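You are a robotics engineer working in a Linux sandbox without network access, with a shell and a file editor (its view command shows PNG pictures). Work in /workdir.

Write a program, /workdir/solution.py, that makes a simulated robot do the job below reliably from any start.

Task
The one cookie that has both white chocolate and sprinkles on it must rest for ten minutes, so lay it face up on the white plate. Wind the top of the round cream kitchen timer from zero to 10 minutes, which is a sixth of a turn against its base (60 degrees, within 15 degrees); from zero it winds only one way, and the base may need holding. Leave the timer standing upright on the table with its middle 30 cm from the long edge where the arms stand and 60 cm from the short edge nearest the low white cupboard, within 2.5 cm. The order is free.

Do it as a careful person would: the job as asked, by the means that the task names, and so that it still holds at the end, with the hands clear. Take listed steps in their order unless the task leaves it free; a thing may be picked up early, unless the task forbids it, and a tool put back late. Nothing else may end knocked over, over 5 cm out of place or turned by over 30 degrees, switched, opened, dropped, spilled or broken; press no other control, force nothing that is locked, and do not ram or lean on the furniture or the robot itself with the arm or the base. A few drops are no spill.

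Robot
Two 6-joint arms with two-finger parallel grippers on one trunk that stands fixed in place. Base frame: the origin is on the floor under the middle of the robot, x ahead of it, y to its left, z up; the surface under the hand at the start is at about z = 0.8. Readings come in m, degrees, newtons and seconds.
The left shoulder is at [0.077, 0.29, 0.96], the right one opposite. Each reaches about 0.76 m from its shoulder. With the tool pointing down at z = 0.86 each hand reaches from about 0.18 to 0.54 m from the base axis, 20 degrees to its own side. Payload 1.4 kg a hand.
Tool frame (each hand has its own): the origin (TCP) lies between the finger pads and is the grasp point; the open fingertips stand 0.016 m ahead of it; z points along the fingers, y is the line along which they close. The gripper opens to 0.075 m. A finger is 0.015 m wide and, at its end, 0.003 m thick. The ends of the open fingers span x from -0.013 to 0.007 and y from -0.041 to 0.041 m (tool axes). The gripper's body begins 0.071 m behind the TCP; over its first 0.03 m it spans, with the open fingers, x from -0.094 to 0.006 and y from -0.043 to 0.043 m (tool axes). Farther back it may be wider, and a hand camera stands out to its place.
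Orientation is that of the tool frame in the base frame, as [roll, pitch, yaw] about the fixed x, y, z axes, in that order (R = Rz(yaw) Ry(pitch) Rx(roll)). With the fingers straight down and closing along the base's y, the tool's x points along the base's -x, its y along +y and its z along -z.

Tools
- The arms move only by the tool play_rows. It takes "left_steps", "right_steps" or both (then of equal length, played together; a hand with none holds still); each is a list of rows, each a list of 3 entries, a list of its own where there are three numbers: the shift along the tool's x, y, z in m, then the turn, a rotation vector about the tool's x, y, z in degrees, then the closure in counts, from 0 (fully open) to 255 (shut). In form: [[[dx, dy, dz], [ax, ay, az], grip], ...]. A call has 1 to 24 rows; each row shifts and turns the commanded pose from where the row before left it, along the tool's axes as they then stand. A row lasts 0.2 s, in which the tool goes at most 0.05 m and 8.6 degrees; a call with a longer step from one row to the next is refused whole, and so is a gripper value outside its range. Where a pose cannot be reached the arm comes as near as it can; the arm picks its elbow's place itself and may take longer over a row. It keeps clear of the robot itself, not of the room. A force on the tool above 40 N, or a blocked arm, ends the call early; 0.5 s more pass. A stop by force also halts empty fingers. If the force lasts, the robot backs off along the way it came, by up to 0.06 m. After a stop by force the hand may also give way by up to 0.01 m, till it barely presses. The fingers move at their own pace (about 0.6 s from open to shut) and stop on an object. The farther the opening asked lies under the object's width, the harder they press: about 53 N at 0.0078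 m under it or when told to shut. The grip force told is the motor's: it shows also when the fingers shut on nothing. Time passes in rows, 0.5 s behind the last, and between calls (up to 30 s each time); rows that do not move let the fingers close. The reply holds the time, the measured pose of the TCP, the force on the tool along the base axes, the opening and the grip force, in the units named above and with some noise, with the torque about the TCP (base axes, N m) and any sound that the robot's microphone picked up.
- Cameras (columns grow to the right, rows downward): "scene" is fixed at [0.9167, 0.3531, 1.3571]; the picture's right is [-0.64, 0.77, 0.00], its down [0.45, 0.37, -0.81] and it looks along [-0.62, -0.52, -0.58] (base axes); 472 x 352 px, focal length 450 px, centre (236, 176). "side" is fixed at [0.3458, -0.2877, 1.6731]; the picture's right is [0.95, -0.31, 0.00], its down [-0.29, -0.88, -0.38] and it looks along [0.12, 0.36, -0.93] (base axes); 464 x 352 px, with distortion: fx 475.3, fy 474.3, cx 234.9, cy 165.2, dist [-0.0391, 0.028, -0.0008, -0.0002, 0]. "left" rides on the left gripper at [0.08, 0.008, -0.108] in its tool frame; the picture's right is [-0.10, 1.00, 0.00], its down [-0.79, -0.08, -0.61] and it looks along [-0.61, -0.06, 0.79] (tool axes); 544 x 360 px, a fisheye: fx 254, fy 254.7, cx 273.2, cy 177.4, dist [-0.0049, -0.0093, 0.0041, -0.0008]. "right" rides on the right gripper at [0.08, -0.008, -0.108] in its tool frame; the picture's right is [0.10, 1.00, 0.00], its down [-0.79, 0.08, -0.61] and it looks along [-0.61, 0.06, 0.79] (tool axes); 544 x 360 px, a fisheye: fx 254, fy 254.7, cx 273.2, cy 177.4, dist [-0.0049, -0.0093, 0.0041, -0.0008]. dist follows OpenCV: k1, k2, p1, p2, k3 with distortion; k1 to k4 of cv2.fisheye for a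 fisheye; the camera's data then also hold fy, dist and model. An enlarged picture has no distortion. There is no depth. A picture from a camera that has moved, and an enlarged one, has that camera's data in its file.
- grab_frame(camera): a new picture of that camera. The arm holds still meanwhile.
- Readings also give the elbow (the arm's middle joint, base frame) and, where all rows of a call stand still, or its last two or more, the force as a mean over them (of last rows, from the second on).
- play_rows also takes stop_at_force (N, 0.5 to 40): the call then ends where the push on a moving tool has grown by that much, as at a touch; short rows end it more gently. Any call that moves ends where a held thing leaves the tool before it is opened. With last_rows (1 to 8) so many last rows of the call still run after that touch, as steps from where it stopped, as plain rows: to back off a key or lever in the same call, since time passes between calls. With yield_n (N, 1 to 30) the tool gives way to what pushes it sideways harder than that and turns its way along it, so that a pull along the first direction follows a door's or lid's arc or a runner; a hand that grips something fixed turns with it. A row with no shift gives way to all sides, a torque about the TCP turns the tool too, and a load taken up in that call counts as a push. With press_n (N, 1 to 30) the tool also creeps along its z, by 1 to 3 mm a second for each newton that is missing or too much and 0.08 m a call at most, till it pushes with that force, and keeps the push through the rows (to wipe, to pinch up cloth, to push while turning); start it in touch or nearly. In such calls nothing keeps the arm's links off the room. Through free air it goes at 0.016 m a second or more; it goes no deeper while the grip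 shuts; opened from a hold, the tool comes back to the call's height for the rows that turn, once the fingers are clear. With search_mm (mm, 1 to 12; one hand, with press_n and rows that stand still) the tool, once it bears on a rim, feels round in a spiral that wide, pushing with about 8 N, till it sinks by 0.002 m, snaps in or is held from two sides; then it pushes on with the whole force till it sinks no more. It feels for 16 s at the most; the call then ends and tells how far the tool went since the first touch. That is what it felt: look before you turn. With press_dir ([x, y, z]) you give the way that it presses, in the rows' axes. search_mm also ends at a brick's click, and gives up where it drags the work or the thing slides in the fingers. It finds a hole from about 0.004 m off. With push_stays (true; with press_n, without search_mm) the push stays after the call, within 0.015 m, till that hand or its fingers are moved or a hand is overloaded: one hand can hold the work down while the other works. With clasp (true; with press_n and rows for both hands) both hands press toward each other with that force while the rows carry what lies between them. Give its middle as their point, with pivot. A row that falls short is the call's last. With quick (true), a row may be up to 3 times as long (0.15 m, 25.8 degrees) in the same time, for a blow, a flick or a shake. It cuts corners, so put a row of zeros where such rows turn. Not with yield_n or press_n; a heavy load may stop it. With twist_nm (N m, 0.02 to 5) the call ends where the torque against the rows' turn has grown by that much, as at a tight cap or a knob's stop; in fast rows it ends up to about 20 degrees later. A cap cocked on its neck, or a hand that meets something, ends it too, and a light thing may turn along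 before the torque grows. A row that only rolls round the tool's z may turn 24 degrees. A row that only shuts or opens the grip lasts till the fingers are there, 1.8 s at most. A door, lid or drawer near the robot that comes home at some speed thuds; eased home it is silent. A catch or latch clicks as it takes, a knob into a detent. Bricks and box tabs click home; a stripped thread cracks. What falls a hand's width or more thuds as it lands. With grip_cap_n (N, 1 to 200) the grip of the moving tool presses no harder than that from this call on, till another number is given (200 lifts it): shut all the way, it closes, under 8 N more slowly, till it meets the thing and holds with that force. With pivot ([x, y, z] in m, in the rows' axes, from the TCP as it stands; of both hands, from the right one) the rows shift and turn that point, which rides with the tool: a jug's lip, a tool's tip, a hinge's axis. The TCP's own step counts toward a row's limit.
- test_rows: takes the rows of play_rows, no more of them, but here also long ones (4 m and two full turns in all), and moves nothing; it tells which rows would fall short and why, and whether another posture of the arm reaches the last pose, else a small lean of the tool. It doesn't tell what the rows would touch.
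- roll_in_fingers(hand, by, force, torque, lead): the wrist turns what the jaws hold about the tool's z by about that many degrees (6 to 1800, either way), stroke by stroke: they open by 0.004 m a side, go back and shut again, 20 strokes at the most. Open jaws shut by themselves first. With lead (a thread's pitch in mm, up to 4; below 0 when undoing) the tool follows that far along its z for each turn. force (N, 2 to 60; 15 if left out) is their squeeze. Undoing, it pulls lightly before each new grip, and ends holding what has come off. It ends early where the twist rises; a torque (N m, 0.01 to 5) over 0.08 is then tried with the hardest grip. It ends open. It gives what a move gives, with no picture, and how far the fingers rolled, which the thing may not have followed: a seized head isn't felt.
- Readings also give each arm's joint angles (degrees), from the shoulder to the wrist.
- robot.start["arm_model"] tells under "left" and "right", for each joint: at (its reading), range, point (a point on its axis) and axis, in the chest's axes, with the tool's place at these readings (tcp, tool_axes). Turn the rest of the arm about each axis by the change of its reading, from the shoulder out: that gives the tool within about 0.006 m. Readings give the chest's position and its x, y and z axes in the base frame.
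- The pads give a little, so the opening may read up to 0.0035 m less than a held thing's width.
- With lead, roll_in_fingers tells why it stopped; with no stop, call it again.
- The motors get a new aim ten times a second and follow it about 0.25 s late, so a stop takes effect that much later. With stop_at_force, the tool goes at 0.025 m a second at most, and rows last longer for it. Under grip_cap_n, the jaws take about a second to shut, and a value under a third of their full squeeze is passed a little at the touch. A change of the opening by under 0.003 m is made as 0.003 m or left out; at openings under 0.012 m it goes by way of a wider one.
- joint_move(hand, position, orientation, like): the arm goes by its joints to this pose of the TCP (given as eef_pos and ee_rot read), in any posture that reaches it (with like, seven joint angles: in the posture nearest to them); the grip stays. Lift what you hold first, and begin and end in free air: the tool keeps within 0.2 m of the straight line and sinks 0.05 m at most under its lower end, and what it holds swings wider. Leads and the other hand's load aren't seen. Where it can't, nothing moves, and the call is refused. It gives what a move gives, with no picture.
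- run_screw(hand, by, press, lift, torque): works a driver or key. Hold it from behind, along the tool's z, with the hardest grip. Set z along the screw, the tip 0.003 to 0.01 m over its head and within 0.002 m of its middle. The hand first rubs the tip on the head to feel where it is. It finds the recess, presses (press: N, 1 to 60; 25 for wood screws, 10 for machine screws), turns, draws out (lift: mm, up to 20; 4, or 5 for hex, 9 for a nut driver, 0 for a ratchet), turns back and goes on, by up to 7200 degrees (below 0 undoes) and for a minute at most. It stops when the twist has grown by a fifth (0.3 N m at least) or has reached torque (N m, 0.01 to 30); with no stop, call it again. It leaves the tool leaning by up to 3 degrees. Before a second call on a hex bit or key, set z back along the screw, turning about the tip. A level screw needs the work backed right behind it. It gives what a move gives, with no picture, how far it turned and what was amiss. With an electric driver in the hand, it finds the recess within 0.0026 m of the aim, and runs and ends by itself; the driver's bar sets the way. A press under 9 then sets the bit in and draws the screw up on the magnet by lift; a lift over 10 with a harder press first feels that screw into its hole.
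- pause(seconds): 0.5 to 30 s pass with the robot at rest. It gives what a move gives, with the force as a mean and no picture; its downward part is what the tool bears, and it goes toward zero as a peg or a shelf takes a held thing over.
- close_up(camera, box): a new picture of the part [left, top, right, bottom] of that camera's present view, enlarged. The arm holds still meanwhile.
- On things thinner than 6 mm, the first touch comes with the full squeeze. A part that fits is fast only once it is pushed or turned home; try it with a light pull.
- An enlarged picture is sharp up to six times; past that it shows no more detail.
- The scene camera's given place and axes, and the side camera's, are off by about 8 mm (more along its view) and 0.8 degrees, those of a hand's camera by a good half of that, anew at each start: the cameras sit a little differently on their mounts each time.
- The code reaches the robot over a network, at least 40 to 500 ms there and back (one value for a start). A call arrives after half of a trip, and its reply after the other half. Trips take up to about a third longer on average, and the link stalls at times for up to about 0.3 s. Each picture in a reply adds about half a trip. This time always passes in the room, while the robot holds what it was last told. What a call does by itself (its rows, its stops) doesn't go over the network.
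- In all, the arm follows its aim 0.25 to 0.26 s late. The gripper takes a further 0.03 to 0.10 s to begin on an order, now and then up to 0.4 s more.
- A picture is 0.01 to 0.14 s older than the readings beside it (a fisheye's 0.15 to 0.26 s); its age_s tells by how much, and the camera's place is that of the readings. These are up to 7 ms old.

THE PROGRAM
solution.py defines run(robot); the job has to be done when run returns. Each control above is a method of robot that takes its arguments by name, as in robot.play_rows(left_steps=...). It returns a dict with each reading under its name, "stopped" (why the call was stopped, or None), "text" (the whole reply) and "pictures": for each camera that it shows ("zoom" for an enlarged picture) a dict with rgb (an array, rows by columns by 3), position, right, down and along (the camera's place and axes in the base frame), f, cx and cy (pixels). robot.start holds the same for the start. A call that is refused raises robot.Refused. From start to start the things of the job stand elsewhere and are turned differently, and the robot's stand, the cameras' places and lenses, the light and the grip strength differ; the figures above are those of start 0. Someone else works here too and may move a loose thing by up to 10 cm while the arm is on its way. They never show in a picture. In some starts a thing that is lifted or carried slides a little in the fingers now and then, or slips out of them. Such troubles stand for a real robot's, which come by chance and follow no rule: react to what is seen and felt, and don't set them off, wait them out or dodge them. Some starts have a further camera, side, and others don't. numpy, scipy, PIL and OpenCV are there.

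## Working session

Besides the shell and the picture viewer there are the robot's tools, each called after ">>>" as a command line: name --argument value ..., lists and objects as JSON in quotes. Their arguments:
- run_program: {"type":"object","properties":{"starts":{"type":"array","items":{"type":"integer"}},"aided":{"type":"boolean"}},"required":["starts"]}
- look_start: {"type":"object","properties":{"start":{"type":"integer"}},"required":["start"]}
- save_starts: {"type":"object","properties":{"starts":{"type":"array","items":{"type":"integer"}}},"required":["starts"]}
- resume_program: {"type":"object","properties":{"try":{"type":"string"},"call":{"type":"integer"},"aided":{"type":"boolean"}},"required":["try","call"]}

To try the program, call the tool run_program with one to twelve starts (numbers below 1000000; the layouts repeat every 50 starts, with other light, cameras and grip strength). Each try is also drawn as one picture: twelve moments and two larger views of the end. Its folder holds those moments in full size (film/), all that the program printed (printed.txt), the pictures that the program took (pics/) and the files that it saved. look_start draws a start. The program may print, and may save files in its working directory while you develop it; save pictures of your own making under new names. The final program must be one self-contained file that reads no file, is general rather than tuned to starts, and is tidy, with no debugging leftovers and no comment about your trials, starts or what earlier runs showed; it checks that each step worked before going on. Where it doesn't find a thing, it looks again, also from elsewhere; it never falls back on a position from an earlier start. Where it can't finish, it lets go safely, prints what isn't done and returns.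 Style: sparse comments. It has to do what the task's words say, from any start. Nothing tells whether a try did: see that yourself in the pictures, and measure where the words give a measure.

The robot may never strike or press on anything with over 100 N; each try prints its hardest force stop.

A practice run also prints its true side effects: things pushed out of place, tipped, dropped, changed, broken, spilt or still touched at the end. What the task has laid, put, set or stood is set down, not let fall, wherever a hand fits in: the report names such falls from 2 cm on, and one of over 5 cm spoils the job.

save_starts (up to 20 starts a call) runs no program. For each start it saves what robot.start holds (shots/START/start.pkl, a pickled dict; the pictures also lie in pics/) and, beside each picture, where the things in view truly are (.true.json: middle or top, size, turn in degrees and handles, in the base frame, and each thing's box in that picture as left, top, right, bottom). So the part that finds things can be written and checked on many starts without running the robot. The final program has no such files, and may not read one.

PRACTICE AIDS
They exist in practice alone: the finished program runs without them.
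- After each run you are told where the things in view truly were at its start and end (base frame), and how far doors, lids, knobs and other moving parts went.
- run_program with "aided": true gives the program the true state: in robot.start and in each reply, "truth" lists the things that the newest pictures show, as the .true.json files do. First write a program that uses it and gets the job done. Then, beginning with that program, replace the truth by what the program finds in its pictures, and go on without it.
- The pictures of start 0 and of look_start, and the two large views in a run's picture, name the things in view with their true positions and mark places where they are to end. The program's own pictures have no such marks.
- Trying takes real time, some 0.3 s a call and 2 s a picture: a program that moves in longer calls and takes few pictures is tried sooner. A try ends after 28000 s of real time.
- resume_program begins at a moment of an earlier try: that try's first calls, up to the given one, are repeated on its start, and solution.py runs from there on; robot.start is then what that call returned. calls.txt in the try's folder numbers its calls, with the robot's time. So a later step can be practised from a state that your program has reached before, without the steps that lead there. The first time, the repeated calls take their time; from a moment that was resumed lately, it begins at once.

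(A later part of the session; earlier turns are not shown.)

```bash
cd /workdir; cat dev/x1.py; cut -c1-220 runs/013_start0/trace.txt | sed -n 1,200p
```

```text
def run(robot):
    def row(d, g, **k):
        r = robot.play_rows(right_steps=[[d, [0, 0, 0], g]], **k)
        print(r['time_s'], r['right_eef_pos'], r['right_opening'], r['right_finger_force'], r['right_wrist_force'], r.get('heard'), r['stopped'])
    for k in range(5): row([0, 0, 0], 255, grip_cap_n=CAP)
    for k in range(4): row([0.003, 0, -0.01], 255)
  1   0.0 park(left)
  1   0.0   move(left, [210.0, 380.0, 970.0], R(h0.0 t0.0 r0.0)) @ ([210.5, 382.0, 973.6] R(h0.1 t0.3 r0.1)) o75.0 f[3.5, 2.4, 2.0]
  2   2.2 park(right)
  2   2.2   move(right, [210.0, -380.0, 970.0], R(h0.0 t0.0 r0.0)) @ ([209.0, -382.2, 972.7] R(h-0.1 t0.7 r-0.6)) o75.0 f[3.6, -0.7, 1.6]
  3   4.4 survey() goal [532.0, 115.9, 800.0] offs [[-0.9, -0.7, 0.4, -0.4, -2.5, -2.0], [-0.4, 0.3, -0.7, 1.2, -1.5, -3.8]]
  3   4.4   move(left, [360.0, 100.0, 980.0], R(h-40.0 t3.0 r0.0)) @ ([359.1, 96.4, 978.8] R(h-39.7 t3.9 r0.1)) o75.0 f[1.8, 0.1, -0.2]
  5   6.7   move(left, [480.0, 160.0, 990.0], R(h-10.0 t15.0 r0.0)) @ ([479.2, 159.5, 992.8] R(h-11.0 t14.7 r0.1)) o75.0 f[-10.5, 3.6, -4.2]
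  7   8.5   move(left, [370.0, 310.0, 980.0], R(h35.0 t3.0 r0.0)) @ ([372.8, 310.0, 974.7] R(h35.1 t3.2 r0.7)) o75.0 f[6.6, -1.5, 1.9]
  9  10.7   park(left)
  9  10.7     move(left, [210.0, 380.0, 970.0], R(h0.0 t0.0 r0.0)) @ ([209.0, 378.3, 970.4] R(h0.6 t0.4 r-0.3)) o75.0 f[3.9, -0.1, 3.2]
 10  12.8   find_mount(left, (V0 V1 V2)) [3.4, -0.8, -0.5]
 10  12.8   move(right, [360.0, -100.0, 980.0], R(h40.0 t3.0 r0.0)) @ ([358.7, -100.5, 982.8] R(h39.5 t3.8 r0.4)) o75.0 f[-8.2, -5.4, -3.5]
 12  15.2   move(right, [480.0, -160.0, 990.0], R(h10.0 t15.0 r0.0)) @ ([481.4, -153.7, 991.1] R(h11.1 t15.2 r-0.2)) o75.0 f[-2.4, -1.3, -1.2]
 14  17.0   move(right, [370.0, -310.0, 980.0], R(h-35.0 t3.0 r-0.0)) @ ([371.1, -311.8, 972.8] R(h-35.0 t2.9 r-0.6)) o75.0 f[6.2, -1.1, 2.3]
 16  19.2   park(right)
 16  19.2     move(right, [210.0, -380.0, 970.0], R(h0.0 t0.0 r0.0)) @ ([212.0, -379.7, 974.8] R(h-0.8 t0.1 r-0.1)) o75.0 f[3.9, 0.1, 1.6]
 17  21.2   find_mount(right, (V3 V4 V5)) [-3.9, 5.9, -2.8]
 18  21.2 find_things()
 19  21.2   find_plate(V6) -> [530.4, -105.1, 800.0]
 19  21.2   find_timer(V6) -> [642.9, 66.1, 800.0]
 19  21.2     sight_timer(V6, [595.5, -303.4, 800.0])
 20  21.2       fit_timer(V7, [595.5, -303.4, 800.0], 0.014, 0.002) -> (0.380 [582.6, -295.1, 800.0])
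 20  21.2     sight_timer(V6, [628.7, -305.4, 800.0])
 21  21.2       fit_timer(V8, [628.7, -305.4, 800.0], 0.014, 0.002) -> (0.421 [641.5, -298.0, 800.0])
 21  21.2     sight_timer(V6, [643.2, 65.4, 800.0]) -> ([642.9, 66.1, 800.9] V9)
 22  21.2       fit_timer(V9, [643.2, 65.4, 800.0], 0.014, 0.002) -> (0.843 [642.9, 66.1, 800.9])
 22  21.2   find_cookie(V6) -> [387.8, -180.5, 800.0]
 22  21.2     sight_cookie(V6, [390.8, -179.5, 800.0], 0.250) -> (0.464 [387.8, -180.5, 800.0])
 23  21.2     sight_cookie(V6, [794.8, -183.5, 800.0], 0.250) -> (0.253 [793.8, -181.5, 800.0])
 24  21.2     sight_cookie(V6, [560.8, -445.5, 800.0], 0.250)
 25  21.2   park(left)
 25  21.2   park(right)
 25  21.2 carry_timer() !! Setback('the timer is no longer where it was')
 25  21.2   plan([642.9, 66.1, 843.0], [532.0, 115.9, 843.0], (([530.4, -105.1, 800.0] 0.085 0.020) ([387.8, -180.5, 800.0] 0.027 0.010)), (0.016 0), f) -> (left 38 ([642.9, 66.1, 843.0] -21.868) ([532.0, 115.9, 843.0] 8
 25  21.2   take_timer(left, -21.868, 38, 0.000) !! Setback('the timer is no longer where it was')
 25  21.2     move(left, [594.3, 85.6, 900.7], R(h-21.9 t38.0 r0.0)) @ ([593.1, 85.2, 904.7] R(h-21.7 t38.0 r-0.2)) o75.0 f[-3.0, 1.6, 0.3]
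 26  48.0     look(left) -> V10 err [-2.8, 0.6, 0.7] rest [-2.0, 2.7, -3.0] n4
 27  48.0     sight_timer(V10, [642.9, 66.1, 800.0]) -> ([684.8, 36.8, 778.2] V11)
 28  48.0       fit_timer(V11, [642.9, 66.1, 800.0], 0.014, 0.008) -> (0.661 [684.8, 36.8, 778.2])
 28  48.0 park(left)
 28  48.0   move(left, [210.0, 380.0, 970.0], R(h0.0 t0.0 r0.0)) @ ([208.2, 383.5, 967.9] R(h-0.2 t0.6 r0.4)) o75.0 f[3.1, -0.1, 0.3]
 29  53.5 park(right)
 29  53.5 find_things()
 30  53.5   find_plate(V12) -> [530.4, -105.1, 800.0]
 30  53.5   find_timer(V12) -> [702.4, 27.4, 800.0]
 30  53.5     sight_timer(V12, [642.9, 66.1, 800.0])
 31  53.5       fit_timer(V13, [642.9, 66.1, 800.0], 0.014, 0.002) -> (0.304 [636.5, 54.0, 800.6])
 31  53.5     sight_timer(V12, [703.2, 26.0, 800.0]) -> ([702.4, 27.4, 800.9] V14)
 32  53.5       fit_timer(V14, [703.2, 26.0, 800.0], 0.014, 0.002) -> (0.822 [702.4, 27.4, 800.9])
 32  53.5   find_cookie(V12) -> [387.8, -180.5, 800.0]
 32  53.5     sight_cookie(V12, [390.8, -179.5, 800.0], 0.250) -> (0.465 [387.8, -180.5, 800.0])
 33  53.5     sight_cookie(V12, [794.8, -183.5, 800.0], 0.250) -> (0.252 [793.8, -181.5, 800.0])
 34  53.5     sight_cookie(V12, [560.8, -445.5, 800.0], 0.250)
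 35  53.5   park(left)
 35  53.5   park(right)
 35  53.5 carry_timer()
 35  53.5   plan([702.4, 27.4, 843.0], [532.0, 115.9, 843.0], (([530.4, -105.1, 800.0] 0.085 0.020) ([387.8, -180.5, 800.0] 0.027 0.010)), (0.016 0), f) -> (left 58 ([702.4, 27.4, 843.0] -32.992) ([532.0, 115.9, 843.0] -
 35  53.5   take_timer(left, -32.992, 58, 0.000) -> [701.9, 28.7, 800.2]
 35  53.5     move(left, [643.5, 65.6, 897.7], R(h-33.0 t58.0 r0.0)) @ ([640.7, 61.5, 896.4] R(h-32.5 t57.2 r-0.6)) o75.0 f[-10.6, 4.0, 0.3]
 36  65.7     look(left) -> V15 err [-4.9, 2.6, 0.1] rest [-3.1, 4.0, -2.7] n5
 37  65.7     sight_timer(V15, [702.4, 27.4, 800.0]) -> ([699.2, 30.2, 800.5] V16)
 38  65.7       fit_timer(V16, [702.4, 27.4, 800.0], 0.014, 0.008) -> (0.855 [699.2, 30.2, 800.5])
 38  65.7     settle(left, [662.4, 54.0, 856.2], R(h-33.0 t58.0 r0.0))
 38  65.7       move(left, [662.4, 54.0, 856.2], R(h-33.0 t58.0 r0.0)) @ ([661.3, 54.7, 855.6] R(h-33.3 t57.7 r-0.0)) o75.0 f[-6.5, 3.5, 0.5]
 39  68.7     look(left) -> V17 err [-2.6, 0.9, -0.3] rest [-1.2, 2.1, -2.7] n6
 40  68.7     sight_timer(V17, [699.2, 30.2, 800.5]) -> ([701.7, 28.2, 800.6] V18)
 41  68.7       fit_timer(V18, [699.2, 30.2, 800.5], 0.014, 0.008) -> (0.856 [701.7, 28.2, 800.6])
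 41  68.7     settle(left, [694.3, 33.0, 856.3], R(h-33.0 t58.0 r0.0))
 41  68.7       move(left, [694.3, 33.0, 856.3], R(h-33.0 t58.0 r0.0)) @ ([700.0, 32.0, 860.2] R(h-33.4 t59.1 r0.2)) o75.0 f[-12.7, 4.5, 0.5]
 42  71.7       move(left, [694.3, 33.0, 856.3], R(h-33.0 t58.0 r0.0)) @ ([692.8, 33.7, 845.2] R(h-33.1 t57.2 r0.1)) o75.0 f[-5.5, 2.0, -0.6]
 43  72.9       move(left, [694.3, 33.0, 856.3], R(h-33.0 t58.0 r0.0)) @ ([692.4, 33.0, 850.3] R(h-33.1 t56.9 r-0.1)) o75.0 f[7.4, -1.7, -1.1]
 44  74.1       move(left, [694.3, 33.0, 856.3], R(h-33.0 t58.0 r0.0)) @ ([695.1, 32.5, 856.1] R(h-32.7 t57.8 r0.0)) o75.0 f[9.5, -3.7, -1.7]
 45  75.4     look(left) -> V19 err [-3.0, 0.1, -2.0] rest [-2.2, 1.8, -3.7] n7
 46  75.4     sight_timer(V19, [701.7, 28.2, 800.6]) -> ([701.9, 28.7, 800.2] V20)
 47  75.4       fit_timer(V20, [701.7, 28.2, 800.6], 0.014, 0.008) -> (0.854 [701.9, 28.7, 800.2])
 47  75.4     settle(left, [694.5, 33.5, 855.9], R(h-33.0 t58.0 r0.0))
 47  75.4     close(left, 45) @ ([694.0, 32.3, 854.0] R(h-32.9 t57.7 r-0.1)) o60.8 f[4.0, -1.1, -0.5]
 48  79.0   settle(left, [694.0, 32.3, 874.0], R(h-32.9 t57.7 r-0.1))
 48  79.0     move(left, [694.0, 32.3, 874.0], R(h-32.9 t57.7 r-0.1)) @ ([688.3, 35.0, 856.0] R(h-32.8 t55.4 r-0.6)) o60.8 f[-0.8, 0.2, -3.1]
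 49  80.2     move(left, [694.0, 32.3, 874.0], R(h-32.9 t57.7 r-0.1)) @ ([689.3, 34.2, 865.5] R(h-32.9 t56.3 r-0.4)) o60.8 f[-6.3, 1.2, -3.8]
 50  81.4     move(left, [694.0, 32.3, 874.0], R(h-32.9 t57.7 r-0.1)) @ ([694.2, 32.2, 878.7] R(h-32.9 t57.8 r-0.1)) o60.8 f[-12.9, 5.1, -2.9]
 51  82.6   glide(left, [523.2, 116.1, 875.7], R(h-1.3 t58.0 r0.0))
 51  82.6     move(left, [651.4, 53.2, 877.9], R(h-25.0 t57.8 r-0.1), 0.015, 6) @ ([653.6, 51.2, 878.6] R(h-25.5 t58.2 r0.2)) o60.8 f[9.6, -3.2, -3.2]
 52  84.1     move(left, [608.7, 74.2, 877.2], R(h-17.1 t57.9 r-0.0), 0.015, 6) @ ([609.4, 74.4, 875.3] R(h-17.3 t57.9 r-0.1)) o60.8 f[7.0, -2.9, -3.5]
 53  85.5     move(left, [566.0, 95.1, 876.5], R(h-9.2 t57.9 r-0.0), 0.015, 6) @ ([565.4, 94.9, 877.4] R(h-9.2 t57.9 r0.0)) o60.8 f[7.6, -2.0, -3.2]
 54  86.9     move(left, [523.2, 116.1, 875.7], R(h-1.3 t58.0 r-0.0), 0.015, 6) @ ([524.6, 115.2, 874.8] R(h-1.7 t57.9 r0.1)) o60.8 f[7.3, -3.9, -4.5]
 55  88.3   touch_down(left, [523.2, 116.1, 855.7], R(h-1.3 t58.0 r0.0))
 55  88.3     move(left, [523.2, 116.1, 867.8], R(h-1.3 t58.0 r0.0), 0.003) @ ([524.3, 114.9, 873.8] R(h-1.3 t58.7 r-0.5)) o60.8 f[2.3, -1.0, -1.0]
 56  89.6     move(left, [523.2, 116.1, 866.8], R(h-1.3 t58.0 r0.0), 0.003) @ ([524.0, 116.0, 872.7] R(h-0.9 t59.0 r-0.3)) o60.8 f[-4.0, 2.8, -0.6]
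 57  90.8     move(left, [523.2, 116.1, 865.7], R(h-1.3 t58.0 r0.0), 0.003) @ ([522.0, 117.3, 863.7] R(h-1.0 t57.7 r0.3)) o60.8 f[-2.0, 0.7, 0.8]
 58  92.0     move(left, [523.2, 116.1, 856.7], R(h-1.3 t58.0 r0.0), 0.003) @ ([521.9, 116.4, 855.5] R(h-1.0 t57.3 r0.4)) o60.8 f[-3.1, 0.4, -1.2]
 59  93.2     move(left, [523.2, 116.1, 848.5], R(h-1.3 t58.0 r0.0), 0.003) @ ([524.9, 113.5, 851.4] R(h-1.6 t58.4 r-0.3)) o60.8 f[0.5, -0.2, -0.3]
 60  94.5     move(left, [523.2, 116.1, 844.4], R(h-1.3 t58.0 r0.0), 0.003) @ ([528.0, 112.4, 850.8] R(h-1.6 t59.6 r-0.9)) o60.8 f[-4.0, 2.7, 2.8]
 61  95.7     move(left, [528.0, 112.4, 860.1], R(h-1.6 t59.6 r-0.9), 0.010) @ ([528.3, 113.0, 851.7] R(h-1.4 t59.6 r-0.9)) o60.8 f[0.9, 0.9, -2.8]
 62  96.9   open(left) @ ([528.1, 113.8, 852.2] R(h-1.4 t59.4 r-0.7)) o74.8 f[1.6, -1.1, -2.1]
 63  98.2   move(left, [502.3, 114.6, 905.0], R(h-1.4 t59.4 r-0.7), 0.015) @ ([507.5, 112.8, 911.5] R(h-1.7 t60.6 r-1.1)) o74.8 f[6.9, -3.2, -1.7]
 64  99.6 park(left)
 64  99.6   move(left, [210.0, 380.0, 970.0], R(h0.0 t0.0 r0.0)) @ ([205.4, 374.4, 971.6] R(h0.5 t0.3 r-0.0)) o74.8 f[0.6, -0.9, 0.4]
 65 102.5 park(right)
 65 102.5 find_things()
 66 102.5   find_plate(V21) -> [530.4, -105.1, 800.0]
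 66 102.5   find_timer(V21) -> [539.3, 107.2, 800.0]
 66 102.5     sight_timer(V21, [532.0, 115.9, 800.0]) -> ([539.3, 107.2, 800.8] V22)
 67 102.5       fit_timer(V22, [532.0, 115.9, 800.0], 0.014, 0.002) -> (0.808 [539.3, 107.2, 800.8])
 67 102.5   find_cookie(V21) -> [387.8, -180.5, 800.0]
 67 102.5     sight_cookie(V21, [390.8, -179.5, 800.0], 0.250) -> (0.465 [387.8, -180.5, 800.0])
 68 102.5     sight_cookie(V21, [794.8, -183.5, 800.0], 0.250) -> (0.253 [793.8, -181.5, 800.0])
 69 102.5     sight_cookie(V21, [558.8, -445.5, 800.0], 0.250)
 70 102.5   park(left)
 70 102.5   park(right)
 70 102.5 lay_cookie() !! Setback('the fingers did not close on the cookie')
 70 102.5   plan([387.8, -180.5, 800.0], [530.4, -105.1, 805.0], (([539.3, 107.2, 800.0] 0.031 0.062) ([530.4, -105.1, 800.0] 0.085 0.020)), (0 0.020), f, (([539.3, 107.2, 800.0] 0.031 0.062))) -> (right 18 ([387.8, -180
 70 102.5   move(right, [356.0, -192.1, 901.8], R(h20.0 t18.0 r0.0)) @ ([344.1, -189.8, 906.4] R(h20.4 t17.8 r0.4)) o75.0 f[-4.2, -3.4, -0.6]
 71 111.8   look(right) -> V23 err [-2.6, -3.4, 0.7] rest [-0.6, -1.7, -0.1] n4
 72 111.8   sight_cookie(V23, [387.8, -180.5, 800.0], 0.120) -> (0.423 [389.8, -184.5, 800.0])
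 73 111.8   settle(right, [385.6, -186.0, 836.8], R(h20.0 t18.0 r0.0))
 73 111.8     move(right, [385.6, -186.0, 836.8], R(h20.0 t18.0 r0.0)) @ ([389.2, -185.8, 834.5] R(h19.7 t17.9 r0.2)) o75.0 f[-0.3, -0.8, -0.6]
 74 115.1     move(right, [385.6, -186.0, 836.8], R(h20.0 t18.0 r0.0)) @ ([389.0, -185.5, 834.8] R(h20.0 t17.9 r0.1)) o75.0 f[2.2, 0.8, 0.3]
 75 116.3     move(right, [385.6, -186.0, 836.8], R(h20.0 t18.0 r0.0)) @ ([386.9, -185.7, 834.4] R(h20.0 t17.8 r0.1)) o75.0 f[4.2, 0.9, -1.6]
 76 117.6   look(right) -> V24 err [-1.6, -3.6, -0.7] rest [0.1, -1.3, -0.9] n5
 77 117.6   sight_cookie(V24, [389.8, -184.5, 800.0], 0.120) -> (0.309 [385.8, -184.5, 800.0])
 78 117.6   settle(right, [381.6, -186.0, 820.8], R(h20.0 t18.0 r0.0))
 78 117.6     move(right, [381.6, -186.0, 820.8], R(h20.0 t18.0 r0.0)) @ ([379.9, -187.0, 822.8] R(h20.3 t17.7 r-0.6)) o75.0 f[3.0, 1.2, -0.1]
 79 120.3   touch_down(right, [381.6, -186.0, 816.8], R(h20.0 t18.0 r0.0))
 79 120.3     move(right, [381.6, -186.0, 815.8], R(h20.0 t18.0 r0.0), 0.003) @ ([383.3, -186.1, 820.7] R(h20.3 t18.9 r-0.5)) o75.0 f[-0.1, 0.2, 3.3]
 80 121.5     move(right, [381.6, -186.0, 813.7], R(h20.0 t18.0 r0.0), 0.003) @ ([381.3, -186.3, 817.8] R(h19.9 t18.6 r-0.2)) o74.9 f[-0.5, -0.7, 4.2]
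 81 122.8     move(right, [381.3, -186.3, 826.9], R(h19.9 t18.6 r-0.2), 0.010) @ ([378.9, -186.6, 820.3] R(h19.9 t17.4 r-0.2)) o75.0 f[-3.5, -1.7, 1.0]
 82 124.0   close(right, 5) @ ([380.4, -185.3, 824.9] R(h20.0 t17.7 r0.0)) o29.6 f[1.1, 1.0, 2.0]
 83 130.7 park(left)
 83 130.7 touch_down(right, [380.4, -185.3, 824.9], R(h20.0 t17.7 r0.0))
 83 130.7   move(right, [380.4, -185.3, 817.9], R(h20.0 t17.7 r0.0), 0.003) @ ([383.1, -184.6, 824.3] R(h20.0 t18.5 r0.1)) o0.0 f[-4.7, -1.9, 7.1]
 84 132.6   move(right, [380.4, -185.3, 817.3], R(h20.0 t17.7 r0.0), 0.003) @ ([383.0, -184.8, 823.9] R(h20.0 t18.4 r0.1)) o0.0 f[-1.2, -0.4, 12.1]
 85 133.9   move(right, [383.0, -184.8, 836.8], R(h20.0 t18.4 r0.1), 0.010) @ ([383.2, -184.5, 824.5] R(h20.0 t18.4 r0.1)) o0.0 f[-0.2, -0.1, 4.0]
 86 135.1 open(right) @ ([379.5, -189.0, 821.2] R(h19.8 t16.6 r-0.8)) o74.6 f[-1.2, -1.7, 1.6]
 87 136.5 move(right, [371.3, -191.5, 905.0], R(h19.8 t16.6 r-0.8), 0.015) @ ([367.3, -192.1, 897.0] R(h20.0 t15.2 r-0.6)) o74.6 f[-0.7, -0.9, -2.9]
 88 138.3 park(right)
 88 138.3   move(right, [210.0, -380.0, 970.0], R(h0.0 t0.0 r0.0)) @ ([210.8, -376.2, 968.5] R(h-0.3 t0.7 r0.7)) o74.6 f[0.8, 0.5, -3.1]
 89 140.4 find_things()
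 90 140.4   find_plate(V25) -> [530.4, -105.1, 800.0]
 90 140.4   find_timer(V25) -> [539.3, 107.5, 800.0]
 90 140.4     sight_timer(V25, [539.3, 107.2, 800.0]) -> ([539.3, 107.5, 801.0] V26)
 91 140.4       fit_timer(V26, [539.3, 107.2, 800.0], 0.014, 0.002) -> (0.816 [539.3, 107.5, 801.0])
 91 140.4   find_cookie(V25) -> [388.8, -177.5, 800.0]
 91 140.4     sight_cookie(V25, [392.8, -179.5, 800.0], 0.250) -> (0.466 [388.8, -177.5, 800.0])
 92 140.4     sight_cookie(V25, [794.8, -183.5, 800.0], 0.250) -> (0.254 [793.8, -181.5, 800.0])
 93 140.4     sight_cookie(V25, [560.8, -445.5, 800.0], 0.250)
 94 140.4   park(left)
 94 140.4   park(right)
 94 140.4 lay_cookie() !! Setback('the right arm was stopped: stopped in row 4 (right hand): the held thing left the tool; the commanded pose is now the measured one')
 94 140.4   plan([388.8, -177.5, 800.0], [530.4, -105.1, 805.0], (([539.3, 107.5, 800.0] 0.031 0.062) ([530.4, -105.1, 800.0] 0.085 0.020)), (0 0.020), f, (([539.3, 107.5, 800.0] 0.031 0.062))) -> (right 18 ([388.8, -177
 94 140.4   move(right, [357.1, -189.3, 901.8], R(h20.4 t18.0 r-0.0)) @ ([353.6, -194.4, 907.4] R(h20.8 t18.3 r-0.3)) o74.6 f[-6.0, -3.4, -1.8]
 95 151.8   look(right) -> V27 err [-3.1, -3.6, 0.1] rest [-0.9, -1.3, -0.2] n6
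 96 151.8   sight_cookie(V27, [388.8, -177.5, 800.0], 0.120) -> (0.417 [389.8, -182.5, 800.0])
 97 151.8   settle(right, [385.6, -184.1, 836.8], R(h20.4 t18.0 r-0.0))
 97 151.8     move(right, [385.6, -184.1, 836.8], R(h20.4 t18.0 r-0.0)) @ ([385.3, -181.9, 836.8] R(h20.5 t17.9 r-0.3)) o74.6 f[-4.5, -3.1, 1.1]
 98 155.5   look(right) -> V28 err [-1.3, -4.0, -0.2] rest [0.5, -1.3, -0.2] n7
 99 155.5   sight_cookie(V28, [389.8, -182.5, 800.0], 0.120) -> (0.364 [387.8, -182.5, 800.0])
100 155.5   settle(right, [383.6, -184.1, 820.8], R(h20.4 t18.0 r-0.0))
100 155.5     move(right, [383.6, -184.1, 820.8], R(h20.4 t18.0 r-0.0)) @ ([389.3, -182.2, 823.2] R(h20.4 t18.6 r-0.3)) o74.6 f[-0.5, 0.4, 2.3]
101 158.3     move(right, [383.6, -184.1, 820.8], R(h20.4 t18.0 r-0.0)) @ ([384.4, -184.8, 818.6] R(h20.4 t17.7 r-0.0)) o74.6 f[-0.4, 0.7, 1.2]
102 159.5   touch_down(right, [383.6, -184.1, 816.8], R(h20.4 t18.0 r-0.0))
102 159.5     move(right, [383.6, -184.1, 811.6], R(h20.4 t18.0 r-0.0), 0.003) @ ([383.9, -183.5, 818.3] R(h20.5 t17.8 r-0.1)) o74.6 f[2.2, 1.0, 6.5]
103 160.8     move(right, [383.6, -184.1, 811.3], R(h20.4 t18.0 r-0.0), 0.003) @ ([383.8, -184.0, 817.5] R(h20.4 t17.9 r0.1)) o74.5 f[2.3, 0.6, 11.4]
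104 162.0     move(right, [383.8, -184.0, 830.4], R(h20.4 t17.9 r0.1), 0.010) @ ([383.9, -184.4, 818.3] R(h20.3 t17.9 r0.1)) o74.5 f[0.3, 0.4, 2.3]
105 163.2   close(right, 5) !! Setback('the right arm was stopped: stopped in row 4 (right hand): the held thing left the tool; the commanded pose is now the measured one')
106 165.9 park(left)
106 165.9 touch_down(right, [384.4, -185.7, 818.5], R(h20.3 t18.2 r0.0))
106 165.9   move(right, [384.4, -185.7, 811.5], R(h20.3 t18.2 r0.0), 0.003) @ ([385.1, -183.8, 818.2] R(h20.5 t18.5 r0.1)) o30.2 f[1.7, 0.7, 3.9]
107 167.1   move(right, [384.4, -185.7, 811.2], R(h20.3 t18.2 r0.0), 0.003) @ ([387.1, -183.6, 817.5] R(h20.3 t19.1 r0.0)) o19.1 f[-2.2, -1.1, 8.4]
108 168.4   move(right, [387.1, -183.6, 830.6], R(h20.3 t19.1 r0.0), 0.010) @ ([386.9, -184.4, 818.5] R(h20.3 t19.0 r0.0)) o15.4 f[-5.2, -1.2, 0.5]
109 169.7 open(right) @ ([383.7, -184.3, 818.7] R(h20.4 t18.2 r0.3)) o74.5 f[-2.7, -0.4, 0.9]
110 171.1 move(right, [375.0, -187.7, 905.0], R(h20.4 t18.2 r0.3), 0.015) @ ([372.7, -187.9, 898.2] R(h20.5 t16.6 r0.1)) o74.5 f[-1.1, -1.7, -2.6]
111 172.9 park(right)
111 172.9   move(right, [210.0, -380.0, 970.0], R(h0.0 t0.0 r0.0)) @ ([209.6, -383.0, 969.6] R(h-0.7 t0.2 r0.1)) o74.5 f[-0.9, 0.6, -2.0]
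112 175.0 find_things()
113 175.0   find_plate(V29) -> [530.4, -105.1, 800.0]
113 175.0   find_timer(V29) -> [539.1, 107.3, 800.0]
113 175.0     sight_timer(V29, [539.3, 107.5, 800.0]) -> ([539.1, 107.3, 800.7] V30)
114 175.0       fit_timer(V30, [539.3, 107.5, 800.0], 0.014, 0.002) -> (0.813 [539.1, 107.3, 800.7])
114 175.0   find_cookie(V29) -> [388.8, -184.5, 800.0]
114 175.0     sight_cookie(V29, [392.8, -183.5, 800.0], 0.250) -> (0.405 [388.8, -184.5, 800.0])
115 175.0     sight_cookie(V29, [794.8, -183.5, 800.0], 0.250) -> (0.254 [793.8, -181.5, 800.0])
116 175.0     sight_cookie(V29, [554.8, -447.5, 800.0], 0.250)
117 175.0   park(left)
117 175.0   park(right)
117 175.0 lay_cookie() !! Setback('the fingers did not close on the cookie')
117 175.0   plan([388.8, -184.5, 800.0], [530.4, -105.1, 805.0], (([539.1, 107.3, 800.0] 0.031 0.062) ([530.4, -105.1, 800.0] 0.085 0.020)), (0 0.020), f, (([539.1, 107.3, 800.0] 0.031 0.062))) -> (right 18 ([388.8, -184
117 175.0   move(right, [356.8, -195.7, 901.8], R(h19.4 t18.0 r0.0)) @ ([354.1, -192.7, 908.8] R(h20.0 t18.2 r-0.4)) o74.5 f[-0.2, -0.6, 0.3]
118 186.5   look(right) -> V31 err [-2.7, -3.8, 0.2] rest [-0.4, -1.1, -0.0] n8
119 186.5   sight_cookie(V31, [388.8, -184.5, 800.0], 0.120) -> (0.436 [391.8, -187.5, 800.0])
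120 186.5   settle(right, [387.6, -189.0, 836.8], R(h19.4 t18.0 r0.0))
120 186.5     move(right, [387.6, -189.0, 836.8], R(h19.4 t18.0 r0.0)) @ ([389.8, -189.9, 838.1] R(h19.1 t18.5 r-0.4)) o74.5 f[-3.0, -1.5, 0.7]
121 190.2   look(right) -> V32 err [-2.3, -2.3, -0.4] rest [-0.2, 0.5, -0.3] n9
122 190.2   sight_cookie(V32, [391.8, -187.5, 800.0], 0.120) -> (0.392 [388.8, -189.5, 800.0])
123 190.2   settle(right, [384.6, -191.0, 820.8], R(h19.4 t18.0 r0.0))
123 190.2     move(right, [384.6, -191.0, 820.8], R(h19.4 t18.0 r0.0)) @ ([386.8, -189.6, 821.4] R(h19.2 t18.3 r-0.3)) o74.5 f[1.9, 1.1, 2.7]
124 193.0   touch_down(right, [384.6, -191.0, 816.8], R(h19.4 t18.0 r0.0))
124 193.0     move(right, [384.6, -191.0, 814.4], R(h19.4 t18.0 r0.0), 0.003) @ ([385.4, -190.8, 817.9] R(h19.3 t18.2 r0.1)) o74.5 f[-2.5, -1.2, 4.3]
125 194.2     move(right, [384.6, -191.0, 810.9], R(h19.4 t18.0 r0.0), 0.003) @ ([385.5, -190.9, 817.4] R(h19.3 t18.2 r0.1)) o74.5 f[-1.2, -0.2, 11.1]
126 195.4     move(right, [385.5, -190.9, 827.4], R(h19.3 t18.2 r0.1), 0.010) @ ([385.3, -190.5, 818.0] R(h19.5 t18.1 r0.1)) o74.5 f[-3.9, -0.7, 2.8]
```

```bash
cd /workdir; for r in 014 015 016 017; do echo == $r; cat runs/${r}_start0/printed.txt | cut -c1-200 | head -50; done; cat solution.py | head -60
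```

```text
== 014
166.6 [0.3857, -0.1817, 0.819] 0.0391 0.0 [1.0, 0.4, -0.9] crash stopped in row 1 (right hand): the held thing left the tool; the commanded pose is now the measured one
167.4 [0.3857, -0.181, 0.8187] 0.026 0.3 [0.4, -1.6, 3.2] None None
168.2 [0.3861, -0.1812, 0.819] 0.0152 0.1 [3.1, 1.1, 0.7] None None
169.6 [0.3861, -0.1815, 0.819] 0.0115 6.6 [1.0, 1.4, 0.9] None None
170.4 [0.3861, -0.1815, 0.819] 0.0115 6.3 [1.2, 1.2, 0.4] None None
171.2 [0.38, -0.1835, 0.825] 0.0115 6.6 [3.1, 0.9, -1.9] None None
172.0 [0.3759, -0.1845, 0.8331] 0.0115 6.3 [3.2, 1.7, -1.3] None None
172.8 [0.371, -0.1867, 0.8422] 0.0115 6.8 [3.8, 1.7, -2.2] None None
173.7 [0.3643, -0.1883, 0.8515] 0.0115 6.8 [5.7, 0.8, -2.1] None None
== 015
123.8 [0.3829, -0.1819, 0.8185] 0.0619 0.0 [-0.5, -0.7, 3.7] None None
124.8 [0.3829, -0.1817, 0.8184] 0.0563 2.5 [-1.6, -1.5, 5.1] None None
125.6 [0.3829, -0.1817, 0.8184] 0.0563 2.8 [-0.8, -0.9, 4.8] None None
126.4 [0.383, -0.1817, 0.8184] 0.0563 2.4 [-2.1, -0.7, 4.7] None None
127.3 [0.383, -0.1817, 0.8184] 0.0563 2.5 [-2.5, -0.9, 5.3] None None
128.1 [0.383, -0.1817, 0.8184] 0.0563 2.8 [-1.5, -0.8, 4.2] None None
128.9 [0.383, -0.1817, 0.8183] 0.0563 2.0 [-1.8, -0.9, 4.4] None None
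129.7 [0.3794, -0.1819, 0.819] 0.0563 3.1 [3.2, -0.7, -1.4] None None
130.6 [0.3705, -0.1857, 0.8252] 0.0563 2.4 [4.5, 0.9, -1.7] None None
131.4 [0.366, -0.1884, 0.835] 0.0563 1.9 [4.9, 0.9, -0.9] None None
132.2 [0.3601, -0.1902, 0.8431] 0.0563 2.3 [3.8, 0.7, -1.1] None None
== 016
164.8 [0.3852, -0.1799, 0.8186] 0.0622 0.1 [0.1, -0.4, 1.7] None None
166.9 [0.3851, -0.1803, 0.8189] 0.0419 0.1 [-2.5, -0.5, -0.6] crash stopped in row 1 (right hand): the held thing left the tool; the commanded pose is now the measured one
167.7 [0.385, -0.18, 0.8189] 0.0299 0.1 [0.7, -0.3, 0.5] None None
168.8 [0.385, -0.1801, 0.819] 0.012 0.4 [1.9, 0.3, -0.3] None None
169.7 [0.385, -0.1802, 0.8189] 0.0112 17.3 [-0.7, 0.3, 0.0] None None
170.5 [0.385, -0.1802, 0.8189] 0.0112 17.0 [0.7, 0.4, 1.0] None None
171.3 [0.385, -0.1802, 0.8189] 0.0112 17.3 [1.0, -0.5, 0.3] None None
172.1 [0.3809, -0.1817, 0.8248] 0.0112 17.5 [4.5, 1.2, -1.8] None None
172.9 [0.3762, -0.1832, 0.8342] 0.0112 17.1 [5.1, 1.3, -1.8] None None
173.8 [0.371, -0.1852, 0.8426] 0.0112 16.7 [6.0, 0.6, -0.9] None None
174.6 [0.3637, -0.1871, 0.8517] 0.0112 17.6 [3.9, 0.7, -1.6] None None
== 017
45 None 123.8 0.8185 0.0619 0.0 3.7 None
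255 2 124.8 0.8184 0.0563 2.5 5.1 None
255 3 125.6 0.8184 0.0563 2.8 4.8 None
255 4 126.5 0.8184 0.0563 2.4 4.7 None
255 5 127.8 0.8183 0.0562 4.3 5.3 None
255 6 128.6 0.8183 0.0562 4.7 4.2 None
255 7 129.4 0.8183 0.0562 3.9 4.5 None
255 8 130.2 0.8183 0.0562 5.0 5.4 None
255 10 131.1 0.8183 0.0558 9.3 4.2 None
255 12 131.9 0.8183 0.0558 9.7 4.9 None
255 15 133.2 0.8182 0.0556 14.7 4.2 None
255 20 134.9 0.8191 0.0336 0.1 -0.7 crash
def run(robot):
    def row(d, g, **k):
        r = robot.play_rows(right_steps=[[d, [0, 0, 0], g]], **k)
        print(g, k.get('grip_cap_n'), r['time_s'], r['right_eef_pos'][2], r['right_opening'], r['right_finger_force'], r['right_wrist_force'][2], r.get('heard'))
        if r.get('heard'): raise SystemExit
        return r
    try:
        row([0, 0, 0], 45)
        row([0.00001, 0, 0], 255, grip_cap_n=2)
        for c in (3, 4, 5, 6, 7, 8, 10, 12, 15, 20, 25, 30, 40):
            row([0.00001, 0, 0], 255, grip_cap_n=c)
    except SystemExit: pass
```

```bash
cd /workdir; cat > solution.py <<'E'
def run(robot):
    def rows(gs, d=(0,0,0), **k):
        r = robot.play_rows(right_steps=[[list(d), [0, 0, 0], g] for g in gs], **k)
        print(gs, k.get('grip_cap_n'), r['time_s'], r['right_eef_pos'][2], r['right_opening'], r['right_finger_force'], r.get('heard'))
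        if r.get('heard'): raise SystemExit
        return r
    try:
        for g in range(56, 80, 2):
            r = rows([g - 16, g], grip_cap_n=200)
            if r['right_finger_force'] > 3: break
        rows([255], grip_cap_n=5)
        rows([255], grip_cap_n=5)
        rows([255]*4, (0.002, 0, -0.008))
    except SystemExit: pass
E
```

```text
(no output)
```

>>> resume_program --try "013_start0" --call 104

```text
start 0: the program ran to its end; ended at 176 s after 10 calls; force stops 0; side effects: dipped cookie is still touched; picture: runs/018_start0/film.png
truly, at the start (base frame, m): sprinkled dipped cookie middle [0.39, -0.184, 0.804], turned -176.0 degrees; side plate middle [0.529, -0.103, 0.81], turned -87.0 degrees; dial middle [0.641, 0.067, 0.848], turned to 0.0 degrees (shut 0.0, open 355.0); kitchen timer middle [0.641, 0.067, 0.817], turned 165.0 degrees; pine work table top [0.77, 0.3, 0.8], turned -90.0 degrees; bent silver twist tie middle [0.427, -0.337, 0.801]; gold twist tie middle [0.58, -0.286, 0.801]; pink twist tie middle [0.58, -0.307, 0.801]; small steel spoon middle [0.656, 0.174, 0.805], turned -102.0 degrees; small glass bowl of sprinkles middle [0.613, 0.327, 0.815], turned -90.0 degrees; cream gift card middle [0.58, -0.375, 0.8], turned -4.0 degrees; near right dipped cookie middle [0.665, 0.26, 0.804], turned -90.0 degrees; sheet of baking paper middle [0.67, 0.294, 0.8], its own corners [[0.527, 0.373, 0.8], [0.528, 0.214, 0.8], [0.813, 0.215, 0.8], [0.812, 0.374, 0.8]], 100% lying open
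truly, at the end (base frame, m): sprinkled dipped cookie middle [0.37, -0.188, 0.825], turned -174.0 degrees; side plate middle [0.529, -0.103, 0.81], turned -87.0 degrees; dial middle [0.537, 0.107, 0.848], turned to 0.0 degrees (shut 0.0, open 355.0); kitchen timer middle [0.537, 0.107, 0.817], turned -162.0 degrees; pine work table top [0.77, 0.3, 0.8], turned -90.0 degrees; bent silver twist tie middle [0.427, -0.337, 0.801]; gold twist tie middle [0.58, -0.286, 0.801]; pink twist tie middle [0.58, -0.307, 0.801]; cream gift card middle [0.58, -0.375, 0.8], turned -4.0 degrees; pen middle [0.6, -0.45, 0.805], turned -2.0 degrees; stirring spoon middle [0.525, 0.63, 0.807], turned -82.0 degrees; small glass bowl of sprinkles middle [0.613, 0.327, 0.815], turned -90.0 degrees; pink gift card middle [0.77, -0.355, 0.8], turned -86.0 degrees
truly, parts that move: dial turns from 0 (shut) to 355 (open) degrees: 0 at the start, 0 to 0 on the way, 0 at the end
[40, 56] 200 164.6 0.8187 0.0584 0.1 None
[42, 58] 200 166.0 0.8187 0.0575 0.0 None
[44, 60] 200 167.5 0.8187 0.0574 0.1 None
[46, 62] 200 168.7 0.8189 0.0565 0.0 None
[48, 64] 200 169.7 0.819 0.0565 0.1 None
[50, 66] 200 170.9 0.8189 0.0562 2.8 None
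[52, 68] 200 172.8 0.8189 0.0559 5.9 None
[255] 5 173.6 0.8189 0.0559 6.2 None
[255] 5 174.5 0.8189 0.0559 5.9 None
[255, 255, 255, 255] None 175.9 0.8406 0.056 6.4 None
```

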